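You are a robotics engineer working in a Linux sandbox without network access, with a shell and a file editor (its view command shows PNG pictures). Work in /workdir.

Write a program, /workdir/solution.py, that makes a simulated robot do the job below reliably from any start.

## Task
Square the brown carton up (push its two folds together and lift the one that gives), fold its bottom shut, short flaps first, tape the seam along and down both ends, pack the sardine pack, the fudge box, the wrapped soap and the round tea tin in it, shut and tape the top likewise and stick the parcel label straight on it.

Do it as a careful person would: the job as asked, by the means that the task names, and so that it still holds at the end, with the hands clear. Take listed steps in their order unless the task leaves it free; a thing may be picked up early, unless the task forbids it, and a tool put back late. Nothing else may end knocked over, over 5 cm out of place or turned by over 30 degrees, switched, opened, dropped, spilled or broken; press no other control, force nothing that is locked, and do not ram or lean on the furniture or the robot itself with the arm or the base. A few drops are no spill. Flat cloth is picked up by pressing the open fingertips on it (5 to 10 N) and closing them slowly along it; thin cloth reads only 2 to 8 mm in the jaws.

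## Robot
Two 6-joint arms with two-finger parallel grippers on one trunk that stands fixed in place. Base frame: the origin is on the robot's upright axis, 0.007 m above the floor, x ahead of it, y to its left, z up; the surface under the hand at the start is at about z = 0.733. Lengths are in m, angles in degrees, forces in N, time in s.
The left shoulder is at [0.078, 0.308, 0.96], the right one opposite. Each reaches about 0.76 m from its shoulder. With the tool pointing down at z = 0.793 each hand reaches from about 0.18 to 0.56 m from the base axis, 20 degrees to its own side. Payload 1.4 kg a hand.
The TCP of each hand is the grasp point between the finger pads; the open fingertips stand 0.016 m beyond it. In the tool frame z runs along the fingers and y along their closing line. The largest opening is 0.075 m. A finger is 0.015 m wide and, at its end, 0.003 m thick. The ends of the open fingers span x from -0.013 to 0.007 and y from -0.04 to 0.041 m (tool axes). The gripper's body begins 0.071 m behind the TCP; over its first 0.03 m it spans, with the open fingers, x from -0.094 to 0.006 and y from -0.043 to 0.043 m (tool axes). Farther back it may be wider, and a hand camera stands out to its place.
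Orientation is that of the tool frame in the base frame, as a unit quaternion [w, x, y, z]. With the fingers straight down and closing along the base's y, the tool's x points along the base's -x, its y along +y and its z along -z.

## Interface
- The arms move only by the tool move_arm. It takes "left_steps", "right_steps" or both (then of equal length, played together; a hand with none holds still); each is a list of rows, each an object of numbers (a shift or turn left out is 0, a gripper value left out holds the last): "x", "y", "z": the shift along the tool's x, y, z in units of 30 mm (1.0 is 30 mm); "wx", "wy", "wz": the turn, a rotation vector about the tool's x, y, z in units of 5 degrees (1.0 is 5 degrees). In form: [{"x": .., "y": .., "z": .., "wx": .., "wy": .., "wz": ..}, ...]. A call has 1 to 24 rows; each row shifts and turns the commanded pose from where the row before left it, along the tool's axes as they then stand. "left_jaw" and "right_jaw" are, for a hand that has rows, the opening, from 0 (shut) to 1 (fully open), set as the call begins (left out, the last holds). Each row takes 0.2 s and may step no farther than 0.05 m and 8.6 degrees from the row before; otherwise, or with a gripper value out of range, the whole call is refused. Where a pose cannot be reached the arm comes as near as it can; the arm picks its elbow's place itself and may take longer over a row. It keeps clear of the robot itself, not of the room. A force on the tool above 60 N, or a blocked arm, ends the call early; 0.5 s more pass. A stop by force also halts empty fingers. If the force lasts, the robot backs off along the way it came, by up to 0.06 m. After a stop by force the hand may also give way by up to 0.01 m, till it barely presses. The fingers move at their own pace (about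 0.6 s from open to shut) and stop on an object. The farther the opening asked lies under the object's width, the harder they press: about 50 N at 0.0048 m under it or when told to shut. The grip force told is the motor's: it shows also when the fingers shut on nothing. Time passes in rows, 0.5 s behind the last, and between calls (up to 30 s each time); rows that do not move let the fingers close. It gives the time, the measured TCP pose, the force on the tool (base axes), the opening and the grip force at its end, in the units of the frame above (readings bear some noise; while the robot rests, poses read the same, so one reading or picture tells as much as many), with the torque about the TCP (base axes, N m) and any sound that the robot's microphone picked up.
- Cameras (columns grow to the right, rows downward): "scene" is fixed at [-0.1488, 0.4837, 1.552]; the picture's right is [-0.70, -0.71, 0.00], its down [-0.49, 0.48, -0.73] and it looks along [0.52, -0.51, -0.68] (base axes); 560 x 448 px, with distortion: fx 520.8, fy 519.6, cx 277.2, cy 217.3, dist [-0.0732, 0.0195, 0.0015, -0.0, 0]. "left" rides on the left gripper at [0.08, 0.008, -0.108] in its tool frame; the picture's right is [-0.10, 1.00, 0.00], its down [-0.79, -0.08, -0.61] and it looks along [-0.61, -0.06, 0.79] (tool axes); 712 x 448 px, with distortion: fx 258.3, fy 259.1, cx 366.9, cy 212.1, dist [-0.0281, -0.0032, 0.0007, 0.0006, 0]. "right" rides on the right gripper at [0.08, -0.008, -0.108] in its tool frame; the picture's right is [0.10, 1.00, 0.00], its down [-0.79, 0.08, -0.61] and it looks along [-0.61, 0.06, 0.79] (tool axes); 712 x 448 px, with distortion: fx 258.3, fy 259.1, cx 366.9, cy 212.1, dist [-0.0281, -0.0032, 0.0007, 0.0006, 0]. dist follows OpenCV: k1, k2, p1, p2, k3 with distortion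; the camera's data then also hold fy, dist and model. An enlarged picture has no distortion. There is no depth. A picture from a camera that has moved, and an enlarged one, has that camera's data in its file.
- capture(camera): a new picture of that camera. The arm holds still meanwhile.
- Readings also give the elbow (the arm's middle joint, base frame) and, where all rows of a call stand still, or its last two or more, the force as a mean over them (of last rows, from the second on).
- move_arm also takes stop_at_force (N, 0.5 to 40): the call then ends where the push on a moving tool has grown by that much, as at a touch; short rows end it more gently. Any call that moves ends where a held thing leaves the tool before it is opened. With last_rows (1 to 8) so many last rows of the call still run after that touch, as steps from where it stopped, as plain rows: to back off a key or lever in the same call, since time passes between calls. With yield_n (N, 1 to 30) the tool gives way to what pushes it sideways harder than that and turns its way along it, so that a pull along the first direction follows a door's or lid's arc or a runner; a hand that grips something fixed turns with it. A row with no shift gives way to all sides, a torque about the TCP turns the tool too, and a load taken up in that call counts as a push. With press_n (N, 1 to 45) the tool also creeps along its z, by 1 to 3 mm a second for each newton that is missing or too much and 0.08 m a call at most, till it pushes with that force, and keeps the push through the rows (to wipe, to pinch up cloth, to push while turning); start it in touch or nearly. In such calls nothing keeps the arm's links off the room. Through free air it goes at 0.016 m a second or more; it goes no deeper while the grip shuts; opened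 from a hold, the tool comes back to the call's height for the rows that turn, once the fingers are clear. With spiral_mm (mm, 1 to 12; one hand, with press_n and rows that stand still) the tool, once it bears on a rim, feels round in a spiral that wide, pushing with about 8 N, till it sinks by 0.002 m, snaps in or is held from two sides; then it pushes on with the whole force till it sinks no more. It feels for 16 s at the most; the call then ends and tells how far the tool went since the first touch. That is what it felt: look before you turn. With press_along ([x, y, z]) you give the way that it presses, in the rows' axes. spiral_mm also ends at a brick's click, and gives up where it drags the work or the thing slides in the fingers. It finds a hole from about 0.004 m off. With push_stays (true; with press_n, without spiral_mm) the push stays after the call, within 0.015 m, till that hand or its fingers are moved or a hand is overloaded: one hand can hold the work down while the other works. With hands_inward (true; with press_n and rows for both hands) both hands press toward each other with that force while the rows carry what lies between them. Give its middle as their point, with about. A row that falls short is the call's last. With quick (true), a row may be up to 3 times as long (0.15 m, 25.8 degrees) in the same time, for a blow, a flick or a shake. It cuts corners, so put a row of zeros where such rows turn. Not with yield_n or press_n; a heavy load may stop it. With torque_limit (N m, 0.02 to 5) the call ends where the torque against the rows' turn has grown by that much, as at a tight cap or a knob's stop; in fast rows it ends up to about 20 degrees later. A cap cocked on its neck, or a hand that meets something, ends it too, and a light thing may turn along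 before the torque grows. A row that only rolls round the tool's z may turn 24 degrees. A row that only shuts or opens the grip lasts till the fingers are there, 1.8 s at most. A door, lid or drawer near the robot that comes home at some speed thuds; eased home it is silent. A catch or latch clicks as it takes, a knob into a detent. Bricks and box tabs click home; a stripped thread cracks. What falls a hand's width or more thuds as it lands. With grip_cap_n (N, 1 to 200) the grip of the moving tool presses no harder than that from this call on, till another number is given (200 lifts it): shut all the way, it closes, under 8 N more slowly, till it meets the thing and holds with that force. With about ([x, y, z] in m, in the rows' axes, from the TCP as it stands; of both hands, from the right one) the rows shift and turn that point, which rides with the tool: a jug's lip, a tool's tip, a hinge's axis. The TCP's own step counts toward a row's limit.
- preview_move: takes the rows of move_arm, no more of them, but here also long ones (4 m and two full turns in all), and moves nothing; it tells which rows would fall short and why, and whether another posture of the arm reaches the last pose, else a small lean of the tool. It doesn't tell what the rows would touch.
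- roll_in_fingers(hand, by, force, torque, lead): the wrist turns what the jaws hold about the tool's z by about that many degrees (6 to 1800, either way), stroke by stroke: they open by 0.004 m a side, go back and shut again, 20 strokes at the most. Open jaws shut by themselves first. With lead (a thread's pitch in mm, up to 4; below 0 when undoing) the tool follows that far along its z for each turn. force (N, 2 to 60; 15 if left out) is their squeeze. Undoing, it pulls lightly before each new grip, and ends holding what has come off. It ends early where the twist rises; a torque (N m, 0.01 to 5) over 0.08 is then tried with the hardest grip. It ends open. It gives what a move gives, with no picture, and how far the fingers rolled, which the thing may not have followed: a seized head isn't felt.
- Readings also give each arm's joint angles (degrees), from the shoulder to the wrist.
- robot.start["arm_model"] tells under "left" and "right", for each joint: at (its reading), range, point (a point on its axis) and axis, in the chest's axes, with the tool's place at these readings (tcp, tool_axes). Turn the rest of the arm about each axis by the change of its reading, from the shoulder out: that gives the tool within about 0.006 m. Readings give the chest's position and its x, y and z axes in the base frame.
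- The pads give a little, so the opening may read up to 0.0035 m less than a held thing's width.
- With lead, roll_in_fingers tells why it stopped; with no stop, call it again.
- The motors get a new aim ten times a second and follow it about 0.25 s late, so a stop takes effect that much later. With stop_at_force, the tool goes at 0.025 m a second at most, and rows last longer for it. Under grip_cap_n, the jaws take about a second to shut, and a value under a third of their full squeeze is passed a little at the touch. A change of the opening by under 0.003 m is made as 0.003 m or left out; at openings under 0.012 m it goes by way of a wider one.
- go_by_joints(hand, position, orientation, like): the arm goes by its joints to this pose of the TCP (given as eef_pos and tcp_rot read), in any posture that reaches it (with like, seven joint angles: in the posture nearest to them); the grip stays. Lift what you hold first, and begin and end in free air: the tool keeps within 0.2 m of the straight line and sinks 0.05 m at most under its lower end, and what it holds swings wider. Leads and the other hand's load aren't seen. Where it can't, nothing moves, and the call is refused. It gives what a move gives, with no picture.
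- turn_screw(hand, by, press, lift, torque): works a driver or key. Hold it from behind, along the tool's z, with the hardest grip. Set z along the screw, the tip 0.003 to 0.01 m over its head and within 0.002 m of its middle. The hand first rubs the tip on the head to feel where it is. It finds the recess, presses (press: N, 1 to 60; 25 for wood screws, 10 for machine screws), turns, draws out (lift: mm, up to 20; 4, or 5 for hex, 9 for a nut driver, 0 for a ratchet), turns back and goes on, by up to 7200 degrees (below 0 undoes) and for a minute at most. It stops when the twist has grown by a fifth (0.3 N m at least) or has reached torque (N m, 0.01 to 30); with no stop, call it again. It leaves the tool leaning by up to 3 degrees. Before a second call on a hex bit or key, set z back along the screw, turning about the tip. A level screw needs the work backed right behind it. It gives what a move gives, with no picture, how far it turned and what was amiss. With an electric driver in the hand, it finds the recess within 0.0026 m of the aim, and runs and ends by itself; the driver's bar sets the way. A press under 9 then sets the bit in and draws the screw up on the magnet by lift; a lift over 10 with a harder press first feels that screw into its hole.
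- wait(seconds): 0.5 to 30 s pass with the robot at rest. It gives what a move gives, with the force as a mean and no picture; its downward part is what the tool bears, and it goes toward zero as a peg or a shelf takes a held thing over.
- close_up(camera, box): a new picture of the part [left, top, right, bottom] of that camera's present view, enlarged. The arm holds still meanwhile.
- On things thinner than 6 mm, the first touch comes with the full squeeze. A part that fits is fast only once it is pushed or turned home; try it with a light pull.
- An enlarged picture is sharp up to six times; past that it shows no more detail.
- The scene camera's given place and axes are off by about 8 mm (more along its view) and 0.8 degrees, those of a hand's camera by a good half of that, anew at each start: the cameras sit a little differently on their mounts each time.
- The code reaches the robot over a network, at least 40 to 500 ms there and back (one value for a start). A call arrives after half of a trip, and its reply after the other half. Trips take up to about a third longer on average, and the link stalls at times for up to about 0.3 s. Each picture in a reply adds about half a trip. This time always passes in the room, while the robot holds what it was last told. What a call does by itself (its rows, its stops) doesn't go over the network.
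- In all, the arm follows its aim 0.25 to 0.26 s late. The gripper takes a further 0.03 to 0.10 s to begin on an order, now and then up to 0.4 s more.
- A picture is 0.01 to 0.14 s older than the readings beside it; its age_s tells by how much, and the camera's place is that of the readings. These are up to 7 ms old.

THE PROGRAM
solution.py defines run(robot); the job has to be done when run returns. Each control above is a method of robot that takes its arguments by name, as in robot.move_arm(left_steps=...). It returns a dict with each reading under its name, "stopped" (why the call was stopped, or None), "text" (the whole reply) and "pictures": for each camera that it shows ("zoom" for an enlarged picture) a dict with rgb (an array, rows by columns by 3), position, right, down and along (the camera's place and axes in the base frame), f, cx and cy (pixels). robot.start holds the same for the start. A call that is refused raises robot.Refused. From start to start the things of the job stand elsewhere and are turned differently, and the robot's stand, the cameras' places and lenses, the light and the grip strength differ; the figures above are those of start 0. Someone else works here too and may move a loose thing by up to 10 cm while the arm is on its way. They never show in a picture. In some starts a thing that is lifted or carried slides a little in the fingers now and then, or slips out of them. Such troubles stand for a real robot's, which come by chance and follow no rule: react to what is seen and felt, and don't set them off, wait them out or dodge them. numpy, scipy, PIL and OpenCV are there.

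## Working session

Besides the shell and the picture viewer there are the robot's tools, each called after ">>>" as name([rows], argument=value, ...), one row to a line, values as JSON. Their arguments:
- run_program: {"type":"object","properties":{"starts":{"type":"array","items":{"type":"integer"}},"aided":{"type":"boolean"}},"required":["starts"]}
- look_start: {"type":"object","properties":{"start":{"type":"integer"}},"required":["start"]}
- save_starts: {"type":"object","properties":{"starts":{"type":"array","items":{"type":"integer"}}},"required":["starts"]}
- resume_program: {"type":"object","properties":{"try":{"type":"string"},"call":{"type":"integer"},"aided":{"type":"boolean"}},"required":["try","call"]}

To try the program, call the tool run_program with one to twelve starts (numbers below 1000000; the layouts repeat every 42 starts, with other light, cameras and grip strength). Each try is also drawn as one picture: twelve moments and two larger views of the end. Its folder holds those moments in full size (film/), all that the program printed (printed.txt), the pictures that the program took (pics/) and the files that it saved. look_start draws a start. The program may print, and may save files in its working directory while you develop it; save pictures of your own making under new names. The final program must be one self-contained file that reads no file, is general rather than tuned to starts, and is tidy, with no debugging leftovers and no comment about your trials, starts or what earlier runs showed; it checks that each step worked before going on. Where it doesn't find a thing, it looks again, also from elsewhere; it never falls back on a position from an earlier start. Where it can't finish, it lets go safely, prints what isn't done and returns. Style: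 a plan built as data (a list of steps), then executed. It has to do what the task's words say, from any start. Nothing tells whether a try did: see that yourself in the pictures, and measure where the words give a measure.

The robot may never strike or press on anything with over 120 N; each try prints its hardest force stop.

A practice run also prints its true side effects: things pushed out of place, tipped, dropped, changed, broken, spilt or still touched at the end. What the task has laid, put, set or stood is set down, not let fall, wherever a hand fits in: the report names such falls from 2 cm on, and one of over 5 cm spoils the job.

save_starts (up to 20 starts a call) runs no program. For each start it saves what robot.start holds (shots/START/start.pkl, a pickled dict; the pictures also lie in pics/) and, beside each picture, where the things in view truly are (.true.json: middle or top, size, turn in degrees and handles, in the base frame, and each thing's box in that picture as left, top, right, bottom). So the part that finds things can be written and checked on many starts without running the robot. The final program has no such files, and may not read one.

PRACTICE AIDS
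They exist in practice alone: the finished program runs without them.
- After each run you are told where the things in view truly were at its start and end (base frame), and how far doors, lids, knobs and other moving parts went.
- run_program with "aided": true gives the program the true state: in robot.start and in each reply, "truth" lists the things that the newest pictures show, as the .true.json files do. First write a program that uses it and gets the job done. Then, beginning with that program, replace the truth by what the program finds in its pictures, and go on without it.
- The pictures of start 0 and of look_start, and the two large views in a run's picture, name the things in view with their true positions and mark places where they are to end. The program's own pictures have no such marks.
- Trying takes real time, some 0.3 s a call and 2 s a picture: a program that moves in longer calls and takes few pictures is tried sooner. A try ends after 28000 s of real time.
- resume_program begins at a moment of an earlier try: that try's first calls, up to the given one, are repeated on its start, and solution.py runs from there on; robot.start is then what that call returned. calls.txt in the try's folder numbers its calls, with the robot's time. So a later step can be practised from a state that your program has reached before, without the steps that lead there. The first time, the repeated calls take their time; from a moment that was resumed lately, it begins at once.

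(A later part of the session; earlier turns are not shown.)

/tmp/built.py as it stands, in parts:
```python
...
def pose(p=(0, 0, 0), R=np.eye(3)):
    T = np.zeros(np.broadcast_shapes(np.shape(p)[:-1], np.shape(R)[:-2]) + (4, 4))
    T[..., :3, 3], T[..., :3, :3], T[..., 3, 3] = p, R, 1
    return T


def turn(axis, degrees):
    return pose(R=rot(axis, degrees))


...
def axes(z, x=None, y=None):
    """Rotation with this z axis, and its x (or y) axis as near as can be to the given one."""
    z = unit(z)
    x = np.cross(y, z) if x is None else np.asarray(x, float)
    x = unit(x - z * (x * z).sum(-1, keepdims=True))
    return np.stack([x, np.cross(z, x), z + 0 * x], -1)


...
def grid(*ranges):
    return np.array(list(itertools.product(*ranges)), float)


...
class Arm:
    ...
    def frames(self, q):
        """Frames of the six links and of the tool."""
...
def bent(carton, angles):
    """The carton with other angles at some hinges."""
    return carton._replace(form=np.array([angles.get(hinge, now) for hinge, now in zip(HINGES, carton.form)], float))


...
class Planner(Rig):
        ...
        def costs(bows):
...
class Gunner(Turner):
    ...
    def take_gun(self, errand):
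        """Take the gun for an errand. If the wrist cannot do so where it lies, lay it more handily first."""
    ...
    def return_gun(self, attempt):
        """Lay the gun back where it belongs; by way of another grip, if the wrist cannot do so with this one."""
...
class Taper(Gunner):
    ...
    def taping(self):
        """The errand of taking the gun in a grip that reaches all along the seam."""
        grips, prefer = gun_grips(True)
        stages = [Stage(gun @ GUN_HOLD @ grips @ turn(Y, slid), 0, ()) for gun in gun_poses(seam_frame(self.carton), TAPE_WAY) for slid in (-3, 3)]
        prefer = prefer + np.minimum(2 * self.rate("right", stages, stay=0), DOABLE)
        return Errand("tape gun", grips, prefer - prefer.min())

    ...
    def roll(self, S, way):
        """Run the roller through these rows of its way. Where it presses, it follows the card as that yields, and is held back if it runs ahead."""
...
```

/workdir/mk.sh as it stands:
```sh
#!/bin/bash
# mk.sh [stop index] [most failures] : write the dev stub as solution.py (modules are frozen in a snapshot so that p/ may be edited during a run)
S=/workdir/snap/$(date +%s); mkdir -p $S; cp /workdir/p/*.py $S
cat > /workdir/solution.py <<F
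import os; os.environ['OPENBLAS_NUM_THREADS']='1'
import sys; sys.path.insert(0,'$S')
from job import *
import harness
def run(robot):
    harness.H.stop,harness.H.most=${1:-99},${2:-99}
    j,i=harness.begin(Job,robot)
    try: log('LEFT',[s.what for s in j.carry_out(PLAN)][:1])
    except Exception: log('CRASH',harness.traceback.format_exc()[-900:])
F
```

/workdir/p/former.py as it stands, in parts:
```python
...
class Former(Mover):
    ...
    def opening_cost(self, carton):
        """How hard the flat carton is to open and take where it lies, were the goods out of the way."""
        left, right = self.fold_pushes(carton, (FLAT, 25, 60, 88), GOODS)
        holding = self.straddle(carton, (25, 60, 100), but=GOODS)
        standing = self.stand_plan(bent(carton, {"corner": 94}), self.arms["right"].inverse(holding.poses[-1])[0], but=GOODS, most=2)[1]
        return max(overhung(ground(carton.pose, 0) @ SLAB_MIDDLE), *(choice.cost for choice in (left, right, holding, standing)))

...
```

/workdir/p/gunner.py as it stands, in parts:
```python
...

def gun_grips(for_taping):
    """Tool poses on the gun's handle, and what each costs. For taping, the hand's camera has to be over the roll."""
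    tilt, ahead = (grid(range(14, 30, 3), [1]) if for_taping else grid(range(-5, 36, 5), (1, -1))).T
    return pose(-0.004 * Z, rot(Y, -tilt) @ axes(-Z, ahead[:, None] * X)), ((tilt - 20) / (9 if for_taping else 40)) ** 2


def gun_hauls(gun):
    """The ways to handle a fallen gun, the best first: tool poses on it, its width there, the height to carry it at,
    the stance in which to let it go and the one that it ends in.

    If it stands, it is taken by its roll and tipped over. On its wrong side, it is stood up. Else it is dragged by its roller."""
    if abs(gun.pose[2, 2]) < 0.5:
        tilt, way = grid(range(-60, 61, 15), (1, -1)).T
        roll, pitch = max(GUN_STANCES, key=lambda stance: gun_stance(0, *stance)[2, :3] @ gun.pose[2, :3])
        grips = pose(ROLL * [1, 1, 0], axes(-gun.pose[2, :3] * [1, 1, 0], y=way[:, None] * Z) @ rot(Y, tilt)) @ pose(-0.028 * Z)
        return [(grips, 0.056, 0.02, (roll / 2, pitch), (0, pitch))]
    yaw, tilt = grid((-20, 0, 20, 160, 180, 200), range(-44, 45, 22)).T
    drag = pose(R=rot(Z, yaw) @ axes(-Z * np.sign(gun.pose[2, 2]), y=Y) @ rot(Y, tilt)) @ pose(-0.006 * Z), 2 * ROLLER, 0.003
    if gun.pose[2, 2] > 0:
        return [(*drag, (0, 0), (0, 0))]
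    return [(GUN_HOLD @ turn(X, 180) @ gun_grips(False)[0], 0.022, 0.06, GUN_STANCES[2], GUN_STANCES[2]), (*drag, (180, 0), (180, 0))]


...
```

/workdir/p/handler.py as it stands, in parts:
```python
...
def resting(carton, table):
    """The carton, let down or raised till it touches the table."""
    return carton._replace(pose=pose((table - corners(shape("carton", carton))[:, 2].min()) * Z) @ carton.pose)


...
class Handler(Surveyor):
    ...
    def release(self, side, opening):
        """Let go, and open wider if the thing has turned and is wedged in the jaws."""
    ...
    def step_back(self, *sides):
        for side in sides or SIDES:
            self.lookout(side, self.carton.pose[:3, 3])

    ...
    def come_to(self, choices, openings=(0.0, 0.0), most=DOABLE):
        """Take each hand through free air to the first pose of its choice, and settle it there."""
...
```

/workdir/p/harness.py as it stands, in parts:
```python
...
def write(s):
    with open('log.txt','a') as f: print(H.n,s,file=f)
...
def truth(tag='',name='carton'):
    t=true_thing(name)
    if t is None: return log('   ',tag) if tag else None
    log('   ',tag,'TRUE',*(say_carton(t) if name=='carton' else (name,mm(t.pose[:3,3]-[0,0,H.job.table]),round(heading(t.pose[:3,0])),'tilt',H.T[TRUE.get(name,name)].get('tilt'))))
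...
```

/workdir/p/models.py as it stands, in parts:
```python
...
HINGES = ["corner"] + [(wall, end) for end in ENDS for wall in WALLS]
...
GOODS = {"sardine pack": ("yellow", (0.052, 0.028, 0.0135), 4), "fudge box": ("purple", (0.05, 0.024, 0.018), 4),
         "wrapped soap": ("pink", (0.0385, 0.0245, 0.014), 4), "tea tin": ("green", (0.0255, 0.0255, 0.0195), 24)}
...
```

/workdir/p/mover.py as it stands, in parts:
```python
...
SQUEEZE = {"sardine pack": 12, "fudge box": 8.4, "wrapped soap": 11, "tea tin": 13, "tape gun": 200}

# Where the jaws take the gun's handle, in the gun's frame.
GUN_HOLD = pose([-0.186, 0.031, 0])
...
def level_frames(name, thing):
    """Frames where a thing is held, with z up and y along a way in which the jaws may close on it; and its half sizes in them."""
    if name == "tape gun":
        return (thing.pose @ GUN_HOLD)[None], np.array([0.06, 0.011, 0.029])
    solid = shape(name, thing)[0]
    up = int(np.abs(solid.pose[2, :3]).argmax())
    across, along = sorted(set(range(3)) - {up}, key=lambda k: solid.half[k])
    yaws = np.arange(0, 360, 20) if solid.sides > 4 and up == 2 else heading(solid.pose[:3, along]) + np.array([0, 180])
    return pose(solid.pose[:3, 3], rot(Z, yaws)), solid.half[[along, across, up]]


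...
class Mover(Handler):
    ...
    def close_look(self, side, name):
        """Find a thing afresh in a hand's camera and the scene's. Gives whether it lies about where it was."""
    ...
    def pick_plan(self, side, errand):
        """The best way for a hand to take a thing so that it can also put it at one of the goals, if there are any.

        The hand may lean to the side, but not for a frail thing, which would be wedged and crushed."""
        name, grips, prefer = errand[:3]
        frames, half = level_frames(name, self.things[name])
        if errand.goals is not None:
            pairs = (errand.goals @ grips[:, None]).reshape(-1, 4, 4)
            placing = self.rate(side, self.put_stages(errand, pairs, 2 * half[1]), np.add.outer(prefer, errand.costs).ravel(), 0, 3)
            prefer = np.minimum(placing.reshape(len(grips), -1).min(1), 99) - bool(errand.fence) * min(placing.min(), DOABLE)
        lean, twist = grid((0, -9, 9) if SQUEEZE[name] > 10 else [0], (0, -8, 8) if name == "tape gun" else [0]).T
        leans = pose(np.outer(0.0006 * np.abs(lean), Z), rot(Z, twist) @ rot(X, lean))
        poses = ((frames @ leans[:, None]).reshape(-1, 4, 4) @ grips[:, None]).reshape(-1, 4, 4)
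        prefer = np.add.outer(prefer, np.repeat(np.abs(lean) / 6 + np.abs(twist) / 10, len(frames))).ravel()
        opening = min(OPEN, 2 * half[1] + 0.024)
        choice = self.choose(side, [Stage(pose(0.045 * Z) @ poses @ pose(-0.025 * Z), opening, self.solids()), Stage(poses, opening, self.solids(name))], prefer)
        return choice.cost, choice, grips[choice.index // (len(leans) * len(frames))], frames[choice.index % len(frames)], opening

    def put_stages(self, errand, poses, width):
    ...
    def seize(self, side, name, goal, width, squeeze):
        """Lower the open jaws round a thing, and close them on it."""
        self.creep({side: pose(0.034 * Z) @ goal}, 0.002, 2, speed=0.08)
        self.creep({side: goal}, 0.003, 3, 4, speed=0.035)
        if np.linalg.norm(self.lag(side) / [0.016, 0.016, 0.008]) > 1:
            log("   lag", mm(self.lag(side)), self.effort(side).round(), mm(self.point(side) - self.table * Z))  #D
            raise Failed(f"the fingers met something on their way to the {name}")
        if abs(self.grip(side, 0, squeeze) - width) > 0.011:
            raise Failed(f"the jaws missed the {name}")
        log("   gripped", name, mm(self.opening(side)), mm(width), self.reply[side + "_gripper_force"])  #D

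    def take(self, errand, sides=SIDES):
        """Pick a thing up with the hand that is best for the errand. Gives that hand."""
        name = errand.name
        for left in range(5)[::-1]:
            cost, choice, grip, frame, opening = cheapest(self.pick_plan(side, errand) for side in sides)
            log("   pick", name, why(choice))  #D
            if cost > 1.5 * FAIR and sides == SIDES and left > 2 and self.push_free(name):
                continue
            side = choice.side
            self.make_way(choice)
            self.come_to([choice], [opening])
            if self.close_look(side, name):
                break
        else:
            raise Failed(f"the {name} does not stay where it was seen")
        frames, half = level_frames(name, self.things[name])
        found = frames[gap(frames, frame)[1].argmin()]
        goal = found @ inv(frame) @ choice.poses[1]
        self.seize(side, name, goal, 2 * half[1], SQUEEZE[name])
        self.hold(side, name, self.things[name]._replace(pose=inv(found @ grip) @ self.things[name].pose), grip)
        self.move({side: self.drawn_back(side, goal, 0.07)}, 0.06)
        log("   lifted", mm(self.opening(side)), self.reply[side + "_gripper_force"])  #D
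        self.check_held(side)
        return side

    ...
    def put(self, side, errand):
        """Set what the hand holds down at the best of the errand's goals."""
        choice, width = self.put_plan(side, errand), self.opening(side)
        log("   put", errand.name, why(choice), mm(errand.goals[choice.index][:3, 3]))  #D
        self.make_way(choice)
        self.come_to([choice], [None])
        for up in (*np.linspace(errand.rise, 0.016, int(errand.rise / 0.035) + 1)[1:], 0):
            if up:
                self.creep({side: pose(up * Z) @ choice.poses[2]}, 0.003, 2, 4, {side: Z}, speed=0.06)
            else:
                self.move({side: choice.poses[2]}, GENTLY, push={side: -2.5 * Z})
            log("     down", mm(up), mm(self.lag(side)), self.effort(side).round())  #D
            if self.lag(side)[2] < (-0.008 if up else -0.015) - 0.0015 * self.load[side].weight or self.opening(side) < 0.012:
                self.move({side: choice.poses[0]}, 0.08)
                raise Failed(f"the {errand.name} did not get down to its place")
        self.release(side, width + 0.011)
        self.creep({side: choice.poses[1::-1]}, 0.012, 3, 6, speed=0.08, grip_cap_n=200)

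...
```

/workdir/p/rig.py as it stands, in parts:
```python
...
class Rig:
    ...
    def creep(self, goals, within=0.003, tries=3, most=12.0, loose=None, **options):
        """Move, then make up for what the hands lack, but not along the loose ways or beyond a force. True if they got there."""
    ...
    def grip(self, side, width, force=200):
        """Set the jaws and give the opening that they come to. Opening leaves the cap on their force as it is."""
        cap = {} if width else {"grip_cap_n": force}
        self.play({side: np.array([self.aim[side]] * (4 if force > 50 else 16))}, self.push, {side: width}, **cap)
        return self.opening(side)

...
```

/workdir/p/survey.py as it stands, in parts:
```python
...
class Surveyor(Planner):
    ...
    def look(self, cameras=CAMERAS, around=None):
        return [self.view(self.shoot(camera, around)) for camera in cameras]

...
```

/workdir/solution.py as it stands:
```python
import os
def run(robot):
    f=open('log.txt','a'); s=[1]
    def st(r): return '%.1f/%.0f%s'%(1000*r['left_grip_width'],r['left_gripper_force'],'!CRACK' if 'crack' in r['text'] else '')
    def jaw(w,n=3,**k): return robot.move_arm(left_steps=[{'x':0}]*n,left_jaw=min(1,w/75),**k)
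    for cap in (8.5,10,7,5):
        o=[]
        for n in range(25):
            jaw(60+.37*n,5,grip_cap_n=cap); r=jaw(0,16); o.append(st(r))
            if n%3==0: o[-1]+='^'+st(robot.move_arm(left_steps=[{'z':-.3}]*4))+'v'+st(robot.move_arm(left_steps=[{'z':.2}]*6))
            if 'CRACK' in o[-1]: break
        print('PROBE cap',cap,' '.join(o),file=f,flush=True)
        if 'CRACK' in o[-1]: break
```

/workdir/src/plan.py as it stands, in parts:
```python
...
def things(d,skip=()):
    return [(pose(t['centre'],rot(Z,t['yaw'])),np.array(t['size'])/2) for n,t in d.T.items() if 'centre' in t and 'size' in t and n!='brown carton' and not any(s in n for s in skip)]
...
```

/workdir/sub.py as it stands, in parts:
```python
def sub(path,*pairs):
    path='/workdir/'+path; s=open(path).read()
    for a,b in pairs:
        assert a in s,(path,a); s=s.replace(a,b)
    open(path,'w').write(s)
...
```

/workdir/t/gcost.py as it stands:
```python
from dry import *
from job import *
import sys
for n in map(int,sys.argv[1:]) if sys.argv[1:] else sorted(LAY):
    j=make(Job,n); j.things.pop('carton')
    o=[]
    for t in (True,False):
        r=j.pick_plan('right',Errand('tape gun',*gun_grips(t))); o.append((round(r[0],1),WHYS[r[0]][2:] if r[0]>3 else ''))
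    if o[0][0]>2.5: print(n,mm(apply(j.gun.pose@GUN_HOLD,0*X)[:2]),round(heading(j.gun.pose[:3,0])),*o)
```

```bash
cd /workdir && cat sub.py && cat > e1.py <<'E'
from sub import *
sub('p/gunner.py',('''def gun_grips(for_taping):
    """Tool poses on the gun's handle, and what each costs. For taping, the hand's camera has to be over the roll."""
    tilt, ahead = (grid(range(14, 30, 3), [1]) if for_taping else grid(range(-5, 36, 5), (1, -1))).T
    return pose(-0.004 * Z, rot(Y, -tilt) @ axes(-Z, ahead[:, None] * X)), ((tilt - 20) / (9 if for_taping else 40)) ** 2
''','''def gun_grips(for_taping, leans=(0, -28, 28, -40, 40)):
    """Tool poses on the gun's handle, and what each costs.

    For taping, the hand's camera has to be over the roll. Just to move the gun, the hand may lean, which takes it farther."""
    tilt, ahead, lean = (grid(range(14, 30, 3), [1], [0]) if for_taping else grid(range(-5, 36, 5), (1, -1), leans)).T
    turns = rot(X, lean) @ rot(Y, -tilt) @ axes(-Z, ahead[:, None] * X)
    return pose(np.outer(0.00028 * np.abs(lean) - 0.004, Z), turns), ((tilt - 20) / (9 if for_taping else 40)) ** 2 + np.abs(lean) / 14
'''),("GUN_HOLD @ turn(X, 180) @ gun_grips(False)[0]","GUN_HOLD @ turn(X, 180) @ gun_grips(False, [0])[0]"))
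sub('p/mover.py',("np.array([0.06, 0.011, 0.029])","np.array([0.06, 0.011, 0.014])"),
('''        return choice.cost, choice, grips[choice.index // (len(leans) * len(frames))], frames[choice.index % len(frames)], opening
''','''        grip = grips[choice.index // (len(leans) * len(frames))]
        return choice.cost, choice, grip, frames[choice.index % len(frames)], 2 * np.abs(grip[:3, 1]) @ half
'''),
("        opening = min(OPEN, 2 * half[1] + 0.024)\n","        opening = min(OPEN, 2 * half[1] + PLAY)\n"),
("cost, choice, grip, frame, opening = cheapest","cost, choice, grip, frame, width = cheapest"),
("            self.come_to([choice], [opening])\n            if self.close_look(side, name):","            self.come_to([choice], [min(OPEN, width + PLAY)])\n            if self.close_look(side, name):"),
("        frames, half = level_frames(name, self.things[name])\n        found =","        frames = level_frames(name, self.things[name])[0]\n        found ="),
("self.seize(side, name, goal, 2 * half[1], SQUEEZE[name])","self.seize(side, name, goal, width, SQUEEZE[name])"),
('''# Where the jaws take the gun's handle''','''# How much wider than a thing the jaws open for it.
PLAY = 0.024

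# Where the jaws take the gun's handle'''))
sub('p/former.py',("but=GOODS, most=2)[1]","but=GOODS, most=10)[1]"))
E
PYTHONPATH=. python3 e1.py; grep -n "level_frames\|PLAY" p/*.py | cut -c1-170; cd t; export OPENBLAS_NUM_THREADS=1; time python3 gcost.py
```

```text
def sub(path,*pairs):
    path='/workdir/'+path; s=open(path).read()
    for a,b in pairs:
        assert a in s,(path,a); s=s.replace(a,b)
    open(path,'w').write(s)
def cut(path,a,b,new=''):
    path='/workdir/'+path; s=open(path).read(); i=s.index(a); j=s.index(b,i) if b else len(s); open(path,'w').write(s[:i]+new+s[j:])
p/mover.py:8:PLAY = 0.024
p/mover.py:18:def level_frames(name, thing):
p/mover.py:59:        frames, half = level_frames(name, self.things[name])
p/mover.py:68:        opening = min(OPEN, 2 * half[1] + PLAY)
p/mover.py:121:            self.come_to([choice], [min(OPEN, width + PLAY)])
p/mover.py:126:        frames = level_frames(name, self.things[name])[0]
p/mover.py:159:        half = level_frames(name, thing)[1]
p/mover.py:176:        return Errand(name, *grips_on(level_frames(name, thing)[1]), spots, costs - costs[0])
p/packer.py:64:            self.shift_aside(other, [Solid(spot, level_frames(name, thing)[1])])
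p/packer.py:77:        errand = self.packing(name, level_frames(name, self.things[name])[1])
p/packer.py:83:        half = level_frames(name, self.load["right"].thing._replace(pose=self.load["right"].grip @ self.load["right"].thing.pose))[1]
6 [ 457. -612.] -7 (np.float64(35.7), ('margin', -16, 'lack', array([0., 0.]), 'q', array([-48.,  37.,   5.,  32.,  17., 133.]))) (np.float64(0.1), '')
     strain right:(104 40) 31
10 [ 510. -593.] 1 (np.float64(32.0), ('margin', -13, 'lack', array([0., 0.]), 'q', array([-43.,  46.,  -8.,  37.,  18., 131.]))) (np.float64(0.1), '')
11 [ 524. -580.] 16 (np.float64(4.1), ('margin', 2, 'lack', array([0., 0.]), 'q', array([-43.,  64., -42.,  67.,  25., 115.]))) (np.float64(0.2), '')
13 [ 393. -593.] -20 (np.float64(49.6), ('margin', -26, 'lack', array([0., 0.]), 'q', array([-51.,  25.,  29.,  18.,  14., 143.]))) (np.float64(0.1), '')
14 [ 491. -498.] 12 (np.float64(25.7), ('margin', -9, 'lack', array([0., 0.]), 'q', array([-36.,  34.,  11.,  32.,  19., 126.]))) (np.float64(0.1), '')
15 [ 532. -643.] 7 (np.float64(20.6), ('margin', -5, 'lack', array([0., 0.]), 'q', array([-46.,  62., -39.,  55.,  20., 122.]))) (np.float64(0.5), '')
16 [ 390. -656.] -8 (np.float64(22.5), ('margin', -6, 'lack', array([0., 0.]), 'q', array([-59.,  38.,   6.,  33.,  19., 123.]))) (np.float64(0.1), '')
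18 [ 405. -568.] -2 (np.float64(25.6), ('margin', -8, 'lack', array([0., 0.]), 'q', array([-52.,  27.,  24.,  25.,  22., 125.]))) (np.float64(0.1), '')
19 [ 374. -619.] -10 (np.float64(27.7), ('margin', -10, 'lack', array([0., 0.]), 'q', array([-58.,  29.,  20.,  27.,  19., 127.]))) (np.float64(0.1), '')
25 [ 380. -852.] 25 (np.float64(53.1), ('margin', -27, 'lack', array([0., 0.]), 'q', array([-70.,  82., -76.,  74.,  22.,  93.]))) (np.float64(2.9), '')
26 [ 464. -645.] -2 (np.float64(25.1), ('margin', -8, 'lack', array([0., 0.]), 'q', array([-51.,  47.,  -9.,  39.,  19., 125.]))) (np.float64(0.1), '')
31 [ 378. -566.] 0 (np.float64(18.5), ('margin', -3, 'lack', array([0., 0.]), 'q', array([-55.,  26.,  28.,  24.,  23., 119.]))) (np.float64(0.1), '')
32 [ 628. -525.] 7 (np.float64(41.4), ('margin', -20, 'lack', array([0., 0.]), 'q', array([-28.,  65., -46.,  56.,  14., 138.]))) (np.float64(1.1), '')
     strain right:(103 40) 31
33 [ 484. -755.] 17 (np.float64(14.8), ('margin', 1, 'lack', array([0., 0.]), 'q', array([-56.,  70., -55.,  57.,  17., 116.]))) (np.float64(2.1), '')
36 [ 511. -586.] 8 (np.float64(22.4), ('margin', -6, 'lack', array([0., 0.]), 'q', array([-43.,  48., -12.,  42.,  20., 123.]))) (np.float64(0.1), '')
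37 [ 494. -508.] 18 (np.float64(16.2), ('margin', -1, 'lack', array([0., 0.]), 'q', array([-39.,  39.,   6.,  33.,  23., 117.]))) (np.float64(0.1), '')
39 [ 383. -560.] -4 (np.float64(26.0), ('margin', -9, 'lack', array([0., 0.]), 'q', array([-53.,  25.,  31.,  19.,  22., 125.]))) (np.float64(0.1), '')
real	0m10.307s
user	0m9.306s
sys	0m0.963s
```

```bash
cd /workdir && cat > e1.py <<'E'
from sub import *
sub('p/mover.py',("        self.creep({side: pose(0.034 * Z) @ goal}, 0.002, 2, speed=0.08)","        self.creep({side: pose(0.034 * (Z - goal[2, 1] * goal[:3, 1])) @ goal}, 0.002, 2, speed=0.08)"),
("self.release(side, width + 0.011)","self.release(side, width + 0.011 + 0.03 * abs(choice.poses[2][2, 1]))"),
("[0.016, 0.016, 0.008]) > 1","[0.016, 0.016, 0.008 if name in GOODS else 0.012]) > 1"))
E
PYTHONPATH=. python3 e1.py; grep STEP runs/109_start25/log.txt runs/109_start33/log.txt; ./mk.sh 1 9; python3 - <<'E'
s=open('/workdir/solution.py').read()
s=s[:s.index('    try: log')]+'''    try:
        j.things['carton'],c=resting(bent(j.carton,{h:90 for h in HINGES})._replace(pose=pose([.41,-.2,0],rot(Z,128))),j.table),j.carton
        e=j.taping(); j.things['carton']=c
        j.take_gun(e); j.look(); harness.truth('taken','tape gun')
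        j.return_gun(0); j.look(); harness.truth('back','tape gun'); j.step_back()
    except Exception: log('CRASH',harness.traceback.format_exc()[-900:])
'''
open('/workdir/solution.py','w').write(s)
E
cat p/rig.py
```

```text
runs/109_start33/log.txt:47 STEP 1 calibrate | sim 106 wall 182 cpu 30
from models import *

# ---------------------------------------------------------------- driving the robot

CAMERAS = SIDES + ("scene",)
OPEN, GENTLY = 0.075, 0.025

# The whole trim holds that of each arm, and then the scene camera's nudge.
ARM_SPREAD = np.repeat([0.009, 0.04, 0.0045, 0.007, 0.0025, 0.007], 3)
TRIM_SPREAD = np.r_[ARM_SPREAD, ARM_SPREAD, 0.008, 0.008, 0.014, [0.014] * 3]
TRIM_OF = {"left": slice(0, 18), "right": slice(18, 36), "scene": slice(36, 42)}

# What a hand carries, in the tool frame: balls that cover it, its weight and where that acts, and the point that it works with;
# then its name, the thing itself, and the tool's pose in its level frame.
Load = namedtuple("Load", "balls weight middle point name thing grip", defaults=(np.zeros((0, 4)), 0.0, TIP, TIP, None, None, None))
Shot = namedtuple("Shot", "camera picture joints openings")


class Failed(Exception):
    """Something did not go as it should; the step may be tried again."""


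def trimmed_eye(shot, trim):
    own = trim[..., TRIM_OF[shot.camera]]
    if shot.camera == "scene":
        return pose(shot.picture["position"], axes(shot.picture["along"], shot.picture["right"])) @ nudge(own)
    arm = Arm(shot.camera, own)
    return arm.forward(shot.joints[shot.camera] + arm.offsets) @ arm.mount


def trim_effect(shot, trim):
    """How each value of the trim nudges the shot's camera."""
    return offset(trimmed_eye(shot, trim), trimmed_eye(shot, trim + 1e-4 * np.eye(len(trim)))).T / 1e-4


class Rig:
    """The robot with true poses in and out: it makes up for joint offsets, friction and softness."""

    def __init__(self, robot):
        self.robot, self.reply, self.sounds, self.wariness = robot, robot.start, "", 0.0
        self.scene = robot.start["pictures"]["scene"]
        self.set_trim(0 * TRIM_SPREAD, np.diag(TRIM_SPREAD ** 2))
        self.greys = {camera: [] for camera in CAMERAS}
        self.load = {side: Load() for side in SIDES}
        self.friction = {side: FRICTION for side in SIDES}
        self.sent, self.aim, self.drag, self.bias, self.push = {}, {}, {}, {}, {}
        self.restart(*SIDES)

    def set_trim(self, trim, doubt):
        self.trim, self.trim_doubt = trim, doubt
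        self.arms = {side: Arm(side, trim[TRIM_OF[side]]) for side in SIDES}

    def restart(self, *sides):
        """Take the measured poses as the commanded ones, as the robot does after a stop."""
        for side in sides:
            self.sent[side], self.aim[side] = self.reading(side), self.joints(side)
            self.drag[side], self.bias[side], self.push[side] = np.zeros(6), np.zeros(6), np.zeros(3)

    def regain(self, side):
        """Command a hand to where it is, since its command isn't known after a row that fell short."""
        here = self.reply
        self.restart(side)
        self.call("go_by_joints", hand=side, position=here[side + "_eef_pos"], orientation=here[side + "_tcp_rot"], like=here[side + "_joint angles"])

    def call(self, control, **arguments):
        try:
            reply = getattr(self.robot, control)(**arguments)
        except self.robot.Refused as refusal:
            raise Failed(f"{control} was refused: {refusal}") from refusal
        peek("call", self, control, reply)  #D
        if "left_eef_pos" in reply:
            self.reply = reply
        self.sounds += " ".join(line for line in reply["text"].split("\n") if "heard" in line)
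        return reply

    def reading(self, side):
        return pose(self.reply[side + "_eef_pos"], Rotation.from_quat(np.roll(self.reply[side + "_tcp_rot"], -1)).as_matrix())

    def joints(self, side):
        return AS_READ[side].inverse(self.reading(side))[0] + self.arms[side].offsets

    def hand(self, side):
        return self.arms[side].forward(self.joints(side))

    def point(self, side):
        """Where the fingertips, or the working point of what they hold, are."""
        return apply(self.hand(side), self.load[side].point)

    def lag(self, side):
        """From the working point to where it should be."""
        return apply(self.arms[side].forward(self.aim[side]), self.load[side].point) - self.point(side)

    def opening(self, side):
        return self.reply[side + "_grip_width"]

    def has_lost(self, side, before):
        """Whether the jaws, which stood at this opening before, may have lost something that they are meant to hold."""
        meant = 0.0005 < self.opening(side) < 0.015 or self.load[side].name or self.load[side].weight
        return bool(meant) and self.opening(side) < max(0.012, before - 0.002)

    def give(self, side, q, force):
        """How far the joints yield under the hand's load and this push."""
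        load = self.load[side]
        torque = np.einsum("...ij,...i", self.arms[side].jacobian(q, load.point), force) + load.weight * self.arms[side].jacobian(q, load.middle)[..., 2, :]
        return torque / STIFFNESS

    def rubbing(self, side, q):
        """How far friction holds the joints back, going the way they last went."""
        return self.drag[side] * self.friction[side] * [1, 1 + 0.8 * max(math.sin(q[1]), -0.3), 1, 1, 1, 1]

    def effort(self, side):
        """The force that the working point exerts, as the joints' yielding shows it."""
        q = self.joints(side)
        strain = AS_READ[side].inverse(self.sent[side])[0] + self.arms[side].offsets - q - self.give(side, q, np.zeros(3)) - self.rubbing(side, q)
        return np.linalg.lstsq(self.arms[side].jacobian(q, self.load[side].point).T / (STIFFNESS * FRICTION)[:, None], strain / FRICTION, rcond=None)[0]

    def leads(self, side, path, forces):
        """By how much the command must run ahead of each joint vector, against friction and softness."""
        at, drags = self.joints(side), []
        for q in path + 0.2 * (self.give(side, path, forces) - self.give(side, path, self.push[side])):
            moving = 1 - np.exp(-((q - at) / 0.004) ** 2)
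            self.drag[side] = self.drag[side] + moving * (np.sign(q - at) - self.drag[side])
            at = at + moving * (q - at)
            drags.append(self.rubbing(side, q))
        return np.array(drags) + self.bias[side] - self.arms[side].offsets + self.give(side, path, forces)

    def learn_friction(self, side):
        """After a move through free air: joints that fell short have more friction than was thought."""
        short = np.clip((self.aim[side] - self.joints(side)) * self.drag[side] ** 3, -0.015, 0.015)
        self.friction[side] = np.clip(self.friction[side] + 0.2 * short, 0.3 * FRICTION, 2.5 * FRICTION)

    def play(self, paths, push=None, jaws=None, **options):
        """Take the arms through joint vectors, one a row, while their pushes change to the given ones."""
        commands = {}
        for side, path in paths.items():
            forces = np.linspace(self.push[side], (push or {}).get(side, np.zeros(3)), len(path) + 1)[1:]
            wanted = admissible(side, path + self.leads(side, path, forces), max(self.opening(side), (jaws or {}).get(side, 0)))
            commands[side] = np.vstack([AS_READ[side].inverse(self.sent[side])[0], wanted])
            self.aim[side], self.push[side] = path[-1], forces[-1]
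        steps = [gap(P[:-1], P[1:]) for side, Q in commands.items() for P in [AS_READ[side].forward(Q)]]
        parts = np.max([np.maximum(far / 0.046, turned / 8) for far, turned in steps], 0).astype(int) + 1
        poses = {side: AS_READ[side].forward(np.concatenate([np.linspace(a, b, n + 1)[1:] for a, b, n in zip(Q, Q[1:], parts)]))
                 for side, Q in commands.items()}
        options.update({side + "_jaw": float(np.clip(width / OPEN, 0, 1)) for side, width in (jaws or {}).items()})
        for first in range(0, parts.sum(), 24):
            for side, P in poses.items():
                P = np.array([self.sent[side], *P[first:first + 24]])
                rows = offset(P[:-1], P[1:]) / np.repeat([0.03, math.radians(5)], 3)
                options[side + "_steps"] = [dict(zip(("x", "y", "z", "wx", "wy", "wz"), row)) for row in rows.tolist()]
            openings, reply = {side: self.opening(side) for side in SIDES}, self.call("move_arm", **options)
            self.sent.update({side: P[first:first + 24][-1] for side, P in poses.items()})
            log("     strain", {k: (mm(gap(self.sent[k], self.reading(k))[0]), round(gap(self.sent[k], self.reading(k))[1])) for k in poses}, parts.sum()) if max(gap(self.sent[k], self.reading(k))[0] for k in poses) > 0.1 else None  #D
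            if any(f"{side} hand): the held thing left" in (reply["stopped"] or "") and not self.has_lost(side, openings[side]) for side in SIDES):
                done = sum(np.linalg.norm(path - self.joints(side), axis=1) for side, path in paths.items()).argmin()
                self.sent = {side: self.reading(side) for side in SIDES}
                return self.play({side: paths.get(side, np.array([self.aim[side]] * len(parts)))[done:] for side in SIDES}, self.push)
            if reply["stopped"]:
                self.restart(*SIDES)
                raise Failed(reply["stopped"])
            if "out of reach" in reply["text"]:
                self.wariness += 0.008
                self.restart(*paths)
                for side in paths:
                    self.regain(side)
                raise Failed("a pose was out of reach")
        for side in paths:
            if np.linalg.norm(self.lag(side)) > 0.055:
                log("   lag", mm(self.lag(side)), self.effort(side).round())  #D
                raise Failed(f"the {side} hand was held up")

    def move(self, goals, speed=0.12, rest=0, **options):
        """Move hands in straight lines to a pose each, or through equally many."""
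        ways = {side: np.array([self.arms[side].forward(self.aim[side]), *np.reshape(goal, (-1, 4, 4))]) for side, goal in goals.items()}
        steps = [gap(P[:-1], P[1:]) for P in ways.values()]
        parts = np.max([np.maximum(far, turned / 250) / (0.2 * speed) for far, turned in steps], 0).astype(int) + 1
        paths = {}
        for side, P in ways.items():
            poses = np.concatenate([blend(A, B, np.linspace(0, 1, n + 1)[1:]) for A, B, n in zip(P, P[1:], parts)] + [P[-1:]] * rest)
            paths[side], margin = self.arms[side].inverse(poses)
            if margin.min() < -8:
                raise Failed(f"the {side} arm cannot go that way")
        self.play(paths, **options)

    def creep(self, goals, within=0.003, tries=3, most=12.0, loose=None, **options):
        """Move, then make up for what the hands lack, but not along the loose ways or beyond a force. True if they got there."""
        for left in range(tries)[::-1]:
            self.move(goals, **options)
            goals, lacks = {side: self.arms[side].forward(self.aim[side]) for side in goals}, {}
            for side, goal in goals.items():
                ways = np.reshape((loose or {}).get(side, []), (-1, 3))
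                goal = pose(-ways.T @ ways @ self.lag(side)) @ goal
                far, turned = gap(goal @ pose(self.load[side].point), self.hand(side) @ pose(self.load[side].point))
                if max(far, 0.0012 * turned) > within:
                    lacks[side] = np.clip(self.arms[side].inverse(goal)[0] - self.joints(side), -0.15, 0.15)
            if not lacks:
                return True
            for side, lack in lacks.items() if left else ():
                strain = np.linalg.norm(self.effort(side) - self.push[side]) / most
                kept = np.median([0 * lack, self.bias[side], self.bias[side] + lack], 0)
                self.bias[side] = np.where(lack * self.drag[side] > 0, self.bias[side] + lack, kept) / max(1, strain)
        return False

    def ease(self, *sides, **push):
        """Let hands stay where they are, with no strain left in the arms but the pushes given."""
        self.bias.update({side: np.zeros(6) for side in sides})
        self.play({side: np.array([self.joints(side)] * 3) for side in sides}, push)

    def lift_off(self, side):
        """Take fingertips off what they press on: backwards, as they may have dug in, and up."""
        self.ease(side)
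        self.move({side: pose(np.outer([0.004, 0.03], Z)) @ self.hand(side) @ pose(-0.02 * Z)}, 0.05)

    def grip(self, side, width, force=200):
        """Set the jaws and give the opening that they come to. Opening leaves the cap on their force as it is."""
        cap = {} if width else {"grip_cap_n": force}
        self.play({side: np.array([self.aim[side]] * (4 if force > 50 else 16))}, self.push, {side: width}, **cap)
        return self.opening(side)

    def wait(self, seconds):
        self.call("wait", seconds=seconds)

    def snapshot(self, camera, picture):
        return Shot(camera, picture, {side: self.joints(side) - self.arms[side].offsets for side in SIDES}, {side: self.opening(side) for side in SIDES})

    def shoot(self, camera, around=None):
        """A new picture; the scene camera's is enlarged to the points given."""
        if around is not None and camera == "scene":
            size = np.array(self.scene["rgb"].shape[1::-1])
            local = apply(inv(trimmed_eye(self.snapshot(camera, self.scene), self.trim)), around)
            pixels = local[:, :2] / local[:, 2:] * self.scene["f"] + [self.scene["cx"], self.scene["cy"]]
            half = size * np.clip((0.5 * np.ptp(pixels, axis=0) + 25) / size, 0.1, 0.5).max()
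            middle = np.clip((pixels.min(0) + pixels.max(0)) / 2, half, size - half)
            box = np.r_[middle - half, middle + half].astype(int).tolist()
            return self.snapshot(camera, self.call("close_up", camera=camera, box=box)["pictures"]["zoom"])
        return self.snapshot(camera, self.call("capture", camera=camera)["pictures"][camera])

    def view(self, shot):
        effect, camera = trim_effect(shot, self.trim), shot.camera
        play = np.repeat([0.0004, 0.0004] if camera == "scene" else np.multiply([0.0015, 0.005], 1 + np.linalg.norm(self.push[camera]) / 3), 3)
        lumps = [lump for side in SIDES for lump in self.arms[side].lumps(shot.joints[side] + self.arms[side].offsets, shot.openings[side], side == camera)]
        return View(shot.picture, trimmed_eye(shot, self.trim), np.linalg.cholesky(effect @ self.trim_doubt @ effect.T + np.diag(play ** 2)),
                    lumps, np.median(self.greys[camera], 0) if self.greys[camera] else None)grep: runs/109_start25/log.txt: No such file or directory
```

>>> run_program(starts=[25,33], aided=true)

```text
start 25: the program ran to its end; ended at 0 s after 0 calls; force stops 0; side effects: none; picture: runs/120_start25/film.png
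truly, at the start (base frame, m): brown carton middle [0.534, -0.347, 0.737], turned -94.0 degrees; sardine pack middle [0.37, 0.06, 0.75], turned 55.0 degrees; brown carton inside top [0.489, -0.344, 0.824], turned -94.0 degrees; fudge box middle [0.4, -0.096, 0.755], turned 102.0 degrees; wrapped soap middle [0.509, 0.004, 0.749], turned 175.0 degrees; round tea tin middle [0.513, -0.162, 0.754], turned -92.0 degrees; parcel label middle [0.621, -0.076, 0.81], turned -113.0 degrees; brown carton left bottom flap middle [0.446, -0.306, 0.744], turned to 0.0 degrees (shut 90.0, open 0.0); brown carton front bottom flap middle [0.44, -0.34, 0.737], turned to 0.0 degrees (shut 90.0, open 0.0); brown carton left wall middle [0.536, -0.312, 0.744], turned to 2.0 degrees (shut 90.0, open 0.0); brown carton back bottom flap middle [0.428, -0.51, 0.747], turned to 0.0 degrees (shut 90.0, open 0.0); brown carton right bottom flap middle [0.43, -0.545, 0.74], turned to -0.0 degrees (shut 90.0, open 0.0); brown carton back wall middle [0.522, -0.516, 0.747], turned to 178.0 degrees (shut 90.0, open 0.0); brown carton left top flap middle [0.626, -0.318, 0.744], turned to 0.0 degrees (shut 90.0, open 0.0); brown carton front top flap middle [0.627, -0.353, 0.737], turned to 0.0 degrees (shut 90.0, open 0.0); brown carton right wall middle [0.519, -0.552, 0.74], turned to 2.0 degrees (shut 90.0, open 0.0)
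truly, at the end (base frame, m): brown carton middle [0.534, -0.347, 0.737], turned -94.0 degrees; sardine pack middle [0.37, 0.06, 0.75], turned 55.0 degrees; brown carton inside top [0.489, -0.344, 0.824], turned -94.0 degrees; fudge box middle [0.4, -0.096, 0.755], turned 102.0 degrees; wrapped soap middle [0.509, 0.004, 0.749], turned 175.0 degrees; round tea tin middle [0.513, -0.162, 0.754], turned -92.0 degrees; parcel label middle [0.621, -0.076, 0.81], turned -113.0 degrees; brown carton left bottom flap middle [0.446, -0.306, 0.744], turned to 0.0 degrees (shut 90.0, open 0.0); brown carton front bottom flap middle [0.44, -0.34, 0.737], turned to 0.0 degrees (shut 90.0, open 0.0); brown carton left wall middle [0.536, -0.312, 0.744], turned to 2.0 degrees (shut 90.0, open 0.0); brown carton back bottom flap middle [0.428, -0.51, 0.747], turned to 0.0 degrees (shut 90.0, open 0.0); brown carton right bottom flap middle [0.43, -0.545, 0.74], turned to -0.0 degrees (shut 90.0, open 0.0); brown carton back wall middle [0.522, -0.516, 0.747], turned to 178.0 degrees (shut 90.0, open 0.0); brown carton left top flap middle [0.626, -0.318, 0.744], turned to 0.0 degrees (shut 90.0, open 0.0); brown carton front top flap middle [0.627, -0.353, 0.737], turned to 0.0 degrees (shut 90.0, open 0.0); brown carton right wall middle [0.519, -0.552, 0.74], turned to 2.0 degrees (shut 90.0, open 0.0)
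truly, parts that move: brown carton left bottom flap turns from 90 (shut) to 0 (open) degrees: 0 at the start, 0 to 0 on the way, 0 at the end; brown carton front bottom flap turns from 90 (shut) to 0 (open) degrees: 0 at the start, 0 to 0 on the way, 0 at the end; brown carton left wall turns from 90 (shut) to 0 (open) degrees: 2 at the start, 2 to 2 on the way, 2 at the end; brown carton back bottom flap turns from 90 (shut) to 0 (open) degrees: 0 at the start, 0 to 0 on the way, 0 at the end; brown carton right bottom flap turns from 90 (shut) to 0 (open) degrees: -0 at the start, -0 to -0 on the way, -0 at the end; brown carton back wall turns from 90 (shut) to 0 (open) degrees: 178 at the start, 178 to 178 on the way, 178 at the end; brown carton left top flap turns from 90 (shut) to 0 (open) degrees: 0 at the start, 0 to 0 on the way, 0 at the end; brown carton front top flap turns from 90 (shut) to 0 (open) degrees: 0 at the start, 0 to 0 on the way, 0 at the end

start 33: the program ran to its end; ended at 0 s after 0 calls; force stops 0; side effects: none; picture: runs/120_start33/film.png
truly, at the start (base frame, m): brown carton middle [0.464, -0.326, 0.737], turned -82.0 degrees; sardine pack middle [0.342, 0.17, 0.749], turned 75.0 degrees; brown carton inside top [0.42, -0.332, 0.824], turned -82.0 degrees; fudge box middle [0.335, -0.073, 0.754], turned -28.0 degrees; wrapped soap middle [0.459, 0.112, 0.749], turned -116.0 degrees; round tea tin middle [0.522, -0.128, 0.754], turned 52.0 degrees; parcel label middle [0.613, -0.001, 0.81], turned -88.0 degrees; brown carton left bottom flap middle [0.37, -0.304, 0.744], turned to 0.0 degrees (shut 90.0, open 0.0); brown carton front bottom flap middle [0.371, -0.339, 0.737], turned to 0.0 degrees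 (shut 90.0, open 0.0); brown carton left wall middle [0.459, -0.291, 0.744], turned to 2.0 degrees (shut 90.0, open 0.0); brown carton back bottom flap middle [0.395, -0.507, 0.747], turned to 0.0 degrees (shut 90.0, open 0.0); brown carton left top flap middle [0.548, -0.279, 0.744], turned to 0.0 degrees (shut 90.0, open 0.0); brown carton front top flap middle [0.557, -0.313, 0.737], turned to 0.0 degrees (shut 90.0, open 0.0); brown carton back wall middle [0.487, -0.494, 0.747], turned to 178.0 degrees (shut 90.0, open 0.0); brown carton right bottom flap middle [0.403, -0.542, 0.74], turned to -0.0 degrees (shut 90.0, open 0.0); brown carton right wall middle [0.492, -0.529, 0.74], turned to 2.0 degrees (shut 90.0, open 0.0)
truly, at the end (base frame, m): brown carton middle [0.464, -0.326, 0.737], turned -82.0 degrees; sardine pack middle [0.342, 0.17, 0.749], turned 75.0 degrees; brown carton inside top [0.42, -0.332, 0.824], turned -82.0 degrees; fudge box middle [0.335, -0.073, 0.754], turned -28.0 degrees; wrapped soap middle [0.459, 0.112, 0.749], turned -116.0 degrees; round tea tin middle [0.522, -0.128, 0.754], turned 52.0 degrees; parcel label middle [0.613, -0.001, 0.81], turned -88.0 degrees; brown carton left bottom flap middle [0.37, -0.304, 0.744], turned to 0.0 degrees (shut 90.0, open 0.0); brown carton front bottom flap middle [0.371, -0.339, 0.737], turned to 0.0 degrees (shut 90.0, open 0.0); brown carton left wall middle [0.459, -0.291, 0.744], turned to 2.0 degrees (shut 90.0, open 0.0); brown carton back bottom flap middle [0.395, -0.507, 0.747], turned to 0.0 degrees (shut 90.0, open 0.0); brown carton left top flap middle [0.548, -0.279, 0.744], turned to 0.0 degrees (shut 90.0, open 0.0); brown carton front top flap middle [0.557, -0.313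, 0.737], turned to 0.0 degrees (shut 90.0, open 0.0); brown carton back wall middle [0.487, -0.494, 0.747], turned to 178.0 degrees (shut 90.0, open 0.0); brown carton right bottom flap middle [0.403, -0.542, 0.74], turned to -0.0 degrees (shut 90.0, open 0.0); brown carton right wall middle [0.492, -0.529, 0.74], turned to 2.0 degrees (shut 90.0, open 0.0)
truly, parts that move: brown carton left bottom flap turns from 90 (shut) to 0 (open) degrees: 0 at the start, 0 to 0 on the way, 0 at the end; brown carton front bottom flap turns from 90 (shut) to 0 (open) degrees: 0 at the start, 0 to 0 on the way, 0 at the end; brown carton left wall turns from 90 (shut) to 0 (open) degrees: 2 at the start, 2 to 2 on the way, 2 at the end; brown carton back bottom flap turns from 90 (shut) to 0 (open) degrees: 0 at the start, 0 to 0 on the way, 0 at the end; brown carton left top flap turns from 90 (shut) to 0 (open) degrees: 0 at the start, 0 to 0 on the way, 0 at the end; brown carton front top flap turns from 90 (shut) to 0 (open) degrees: 0 at the start, 0 to 0 on the way, 0 at the end; brown carton back wall turns from 90 (shut) to 0 (open) degrees: 178 at the start, 178 to 178 on the way, 178 at the end; brown carton right bottom flap turns from 90 (shut) to 0 (open) degrees: -0 at the start, -0 to -0 on the way, -0 at the end
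```

```bash
cd /workdir && for s in 25 33; do sed -n '/STEP 1/,$p' runs/120_start$s/log.txt | cut -c1-190; done
```

```text
(no output)
```

```bash
cd /workdir && sed -i "s/^        j.things\['carton'\],c=/        j.carry_out(PLAN); j.things['carton'],c=/" solution.py && cat solution.py | tail -8; rm -rf runs/120_*
```

```text
    harness.H.stop,harness.H.most=1,9
    j,i=harness.begin(Job,robot)
    try:
        j.carry_out(PLAN); j.things['carton'],c=resting(bent(j.carton,{h:90 for h in HINGES})._replace(pose=pose([.41,-.2,0],rot(Z,128))),j.table),j.carton
        e=j.taping(); j.things['carton']=c
        j.take_gun(e); j.look(); harness.truth('taken','tape gun')
        j.return_gun(0); j.look(); harness.truth('back','tape gun'); j.step_back()
    except Exception: log('CRASH',harness.traceback.format_exc()[-900:])
```

>>> run_program(starts=[25], aided=true)

```text
start 25: the program ran to its end; ended at 188 s after 121 calls; force stops 0; side effects: gift gun is still touched; picture: runs/121_start25/film.png
truly, at the start (base frame, m): brown carton middle [0.534, -0.347, 0.737], turned -94.0 degrees; sardine pack middle [0.37, 0.06, 0.75], turned 55.0 degrees; brown carton inside top [0.489, -0.344, 0.824], turned -94.0 degrees; fudge box middle [0.4, -0.096, 0.755], turned 102.0 degrees; wrapped soap middle [0.509, 0.004, 0.749], turned 175.0 degrees; round tea tin middle [0.513, -0.162, 0.754], turned -92.0 degrees; parcel label middle [0.621, -0.076, 0.81], turned -113.0 degrees; brown carton left bottom flap middle [0.446, -0.306, 0.744], turned to 0.0 degrees (shut 90.0, open 0.0); brown carton front bottom flap middle [0.44, -0.34, 0.737], turned to 0.0 degrees (shut 90.0, open 0.0); brown carton left wall middle [0.536, -0.312,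 0.744], turned to 2.0 degrees (shut 90.0, open 0.0); brown carton back bottom flap middle [0.428, -0.51, 0.747], turned to 0.0 degrees (shut 90.0, open 0.0); brown carton right bottom flap middle [0.43, -0.545, 0.74], turned to -0.0 degrees (shut 90.0, open 0.0); brown carton back wall middle [0.522, -0.516, 0.747], turned to 178.0 degrees (shut 90.0, open 0.0); brown carton left top flap middle [0.626, -0.318, 0.744], turned to 0.0 degrees (shut 90.0, open 0.0); brown carton front top flap middle [0.627, -0.353, 0.737], turned to 0.0 degrees (shut 90.0, open 0.0); brown carton right wall middle [0.519, -0.552, 0.74], turned to 2.0 degrees (shut 90.0, open 0.0)
truly, at the end (base frame, m): brown carton middle [0.534, -0.347, 0.737], turned -94.0 degrees; sardine pack middle [0.37, 0.06, 0.75], turned 55.0 degrees; brown carton inside top [0.489, -0.344, 0.824], turned -94.0 degrees; fudge box middle [0.4, -0.096, 0.755], turned 102.0 degrees; wrapped soap middle [0.509, 0.004, 0.749], turned 175.0 degrees; round tea tin middle [0.513, -0.162, 0.754], turned -92.0 degrees; parcel label middle [0.621, -0.076, 0.81], turned -113.0 degrees; blue tape gun middle [0.415, -0.809, 0.811], turned 19.0 degrees; brown carton right bottom flap middle [0.43, -0.545, 0.74], turned to -0.0 degrees (shut 90.0, open 0.0); brown carton right wall middle [0.519, -0.552, 0.74], turned to 2.0 degrees (shut 90.0, open 0.0); brown carton back bottom flap middle [0.428, -0.51, 0.747], turned to 0.0 degrees (shut 90.0, open 0.0); brown carton back wall middle [0.522, -0.516, 0.747], turned to 178.0 degrees (shut 90.0, open 0.0); letter scale middle [0.72, -0.898, 0.75], turned -108.0 degrees; brown carton right top flap middle [0.609, -0.558, 0.74], turned to -0.0 degrees (shut 90.0, open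 0.0); brown carton back top flap middle [0.615, -0.523, 0.747], turned to 0.0 degrees (shut 90.0, open 0.0)
truly, parts that move: brown carton left bottom flap turns from 90 (shut) to 0 (open) degrees: 0 at the start, 0 to 0 on the way, 0 at the end; brown carton front bottom flap turns from 90 (shut) to 0 (open) degrees: 0 at the start, 0 to 0 on the way, 0 at the end; brown carton left wall turns from 90 (shut) to 0 (open) degrees: 2 at the start, 2 to 2 on the way, 2 at the end; brown carton back bottom flap turns from 90 (shut) to 0 (open) degrees: 0 at the start, 0 to 0 on the way, 0 at the end; brown carton right bottom flap turns from 90 (shut) to 0 (open) degrees: -0 at the start, -0 to -0 on the way, -0 at the end; brown carton back wall turns from 90 (shut) to 0 (open) degrees: 178 at the start, 178 to 178 on the way, 178 at the end; brown carton left top flap turns from 90 (shut) to 0 (open) degrees: 0 at the start, 0 to 0 on the way, 0 at the end; brown carton front top flap turns from 90 (shut) to 0 (open) degrees: 0 at the start, 0 to 0 on the way, 0 at the end
```

```bash
cd /workdir && ls runs | tail -2; sed -n '/STEP 1/,$p' runs/12?_start25/log.txt | cut -c1-190
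```

```text
119_start30
121_start25
46 STEP 1 calibrate | sim 78 wall 77 cpu 23
46    pick tape gun ((right 2.86 margin 8 lack [0 0] q [-61 64 -45 42 18 -86]))
51   seen tape gun 0.57/0.57 117 [564 -805 29] 24 ERR [2 6 4] 1 []
56    gripped tape gun 22 33 53.3
57    lifted 22 51.6
60    held tape gun 0.327 167 [3 1 5] [0 -5 -0] (ERR [-0 1 6] roller [2 -4 6])
60    put tape gun ((r 0)) [369 -761 769]
63      down 16 [1 -1 -2] [0 -1 -1]
64      down 0 [-4 3 -15] [2 -3 -8]
69   seen tape gun 0.53/0.53 129 [568 -769 48] 12 ERR [-3 -0 23] 0.2 []
69    pick tape gun ((r 1.8))
74   seen tape gun 0.63/0.63 170 [569 -771 47] 12 ERR [-1 -1 22] -0.5 []
78    gripped tape gun 22 22 52.8
79    lifted 22 50.7
82    held tape gun 0.574 192 [-8 0 11] [0 -6 -0] (ERR [1 1 9] roller [0 1 4])
85     taken TRUE tape gun [571 -777 90] 11 tilt 10
88    held tape gun 0.575 193 [-1 -0 3] [0 1 -0] (ERR [2 1 6] roller [1 2 3])
88    put tape gun ((right 3.73 margin 11 lack [0 0 0] q [-69 65 -42 60 30 104])) [366 -764 769]
92      down 16 [1 -2 2] [0 -0 -1]
93      down 0 [0 -2 0] [0 -0 -3]
98   seen tape gun 0.73/0.73 136 [556 -761 30] 10 ERR [1 0 5] -0.4 []
98    gun is off by 74 15
98    pick tape gun ((r 2.5))
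104   seen tape gun 0.59/0.59 137 [556 -761 30] 10 ERR [1 1 5] 0 []
110    gripped tape gun 34 33 54
111    lifted 22 53.9
114    held tape gun 0.415 189 [8 0 4] [0 3 0] (ERR [-4 4 15] roller [-4 7 31])
114    put tape gun ((r 0.4)) [374 -836 769]
119      down 16 [-5 3 -13] [1 -1 -3]
120      down 0 [-6 2 -26] [3 -4 -10]
121 CRASH Traceback (most recent call last):
  File "solution.py", line 12, in run
    j.return_gun(0); j.look(); harness.truth('back','tape gun'); j.step_back()
    ~~~~~~~~~~~~^^^
  File "/workdir/snap/1799106961/gunner.py", line 132, in return_gun
    self.move_gun(near._replace(goals=goals[amiss < 1], costs=amiss[amiss < 1] ** 2))
    ~~~~~~~~~~~~~^^^^^^^^^^^^^^^^^^^^^^^^^^^^^^^^^^^^^^^^^^^^^^^^^^^^^^^^^^^^^^^^^^^^
  File "/workdir/snap/1799106961/gunner.py", line 100, in move_gun
    self.put(self.take(errand, ["right"]), errand)
    ~~~~~~~~^^^^^^^^^^^^^^^^^^^^^^^^^^^^^^^^^^^^^^
  File "/workdir/snap/1799106961/mover.py", line 153, in put
    raise Failed(f"the {errand.name} did not get down to its place")
rig.Failed: the tape gun did not get down to its place
```

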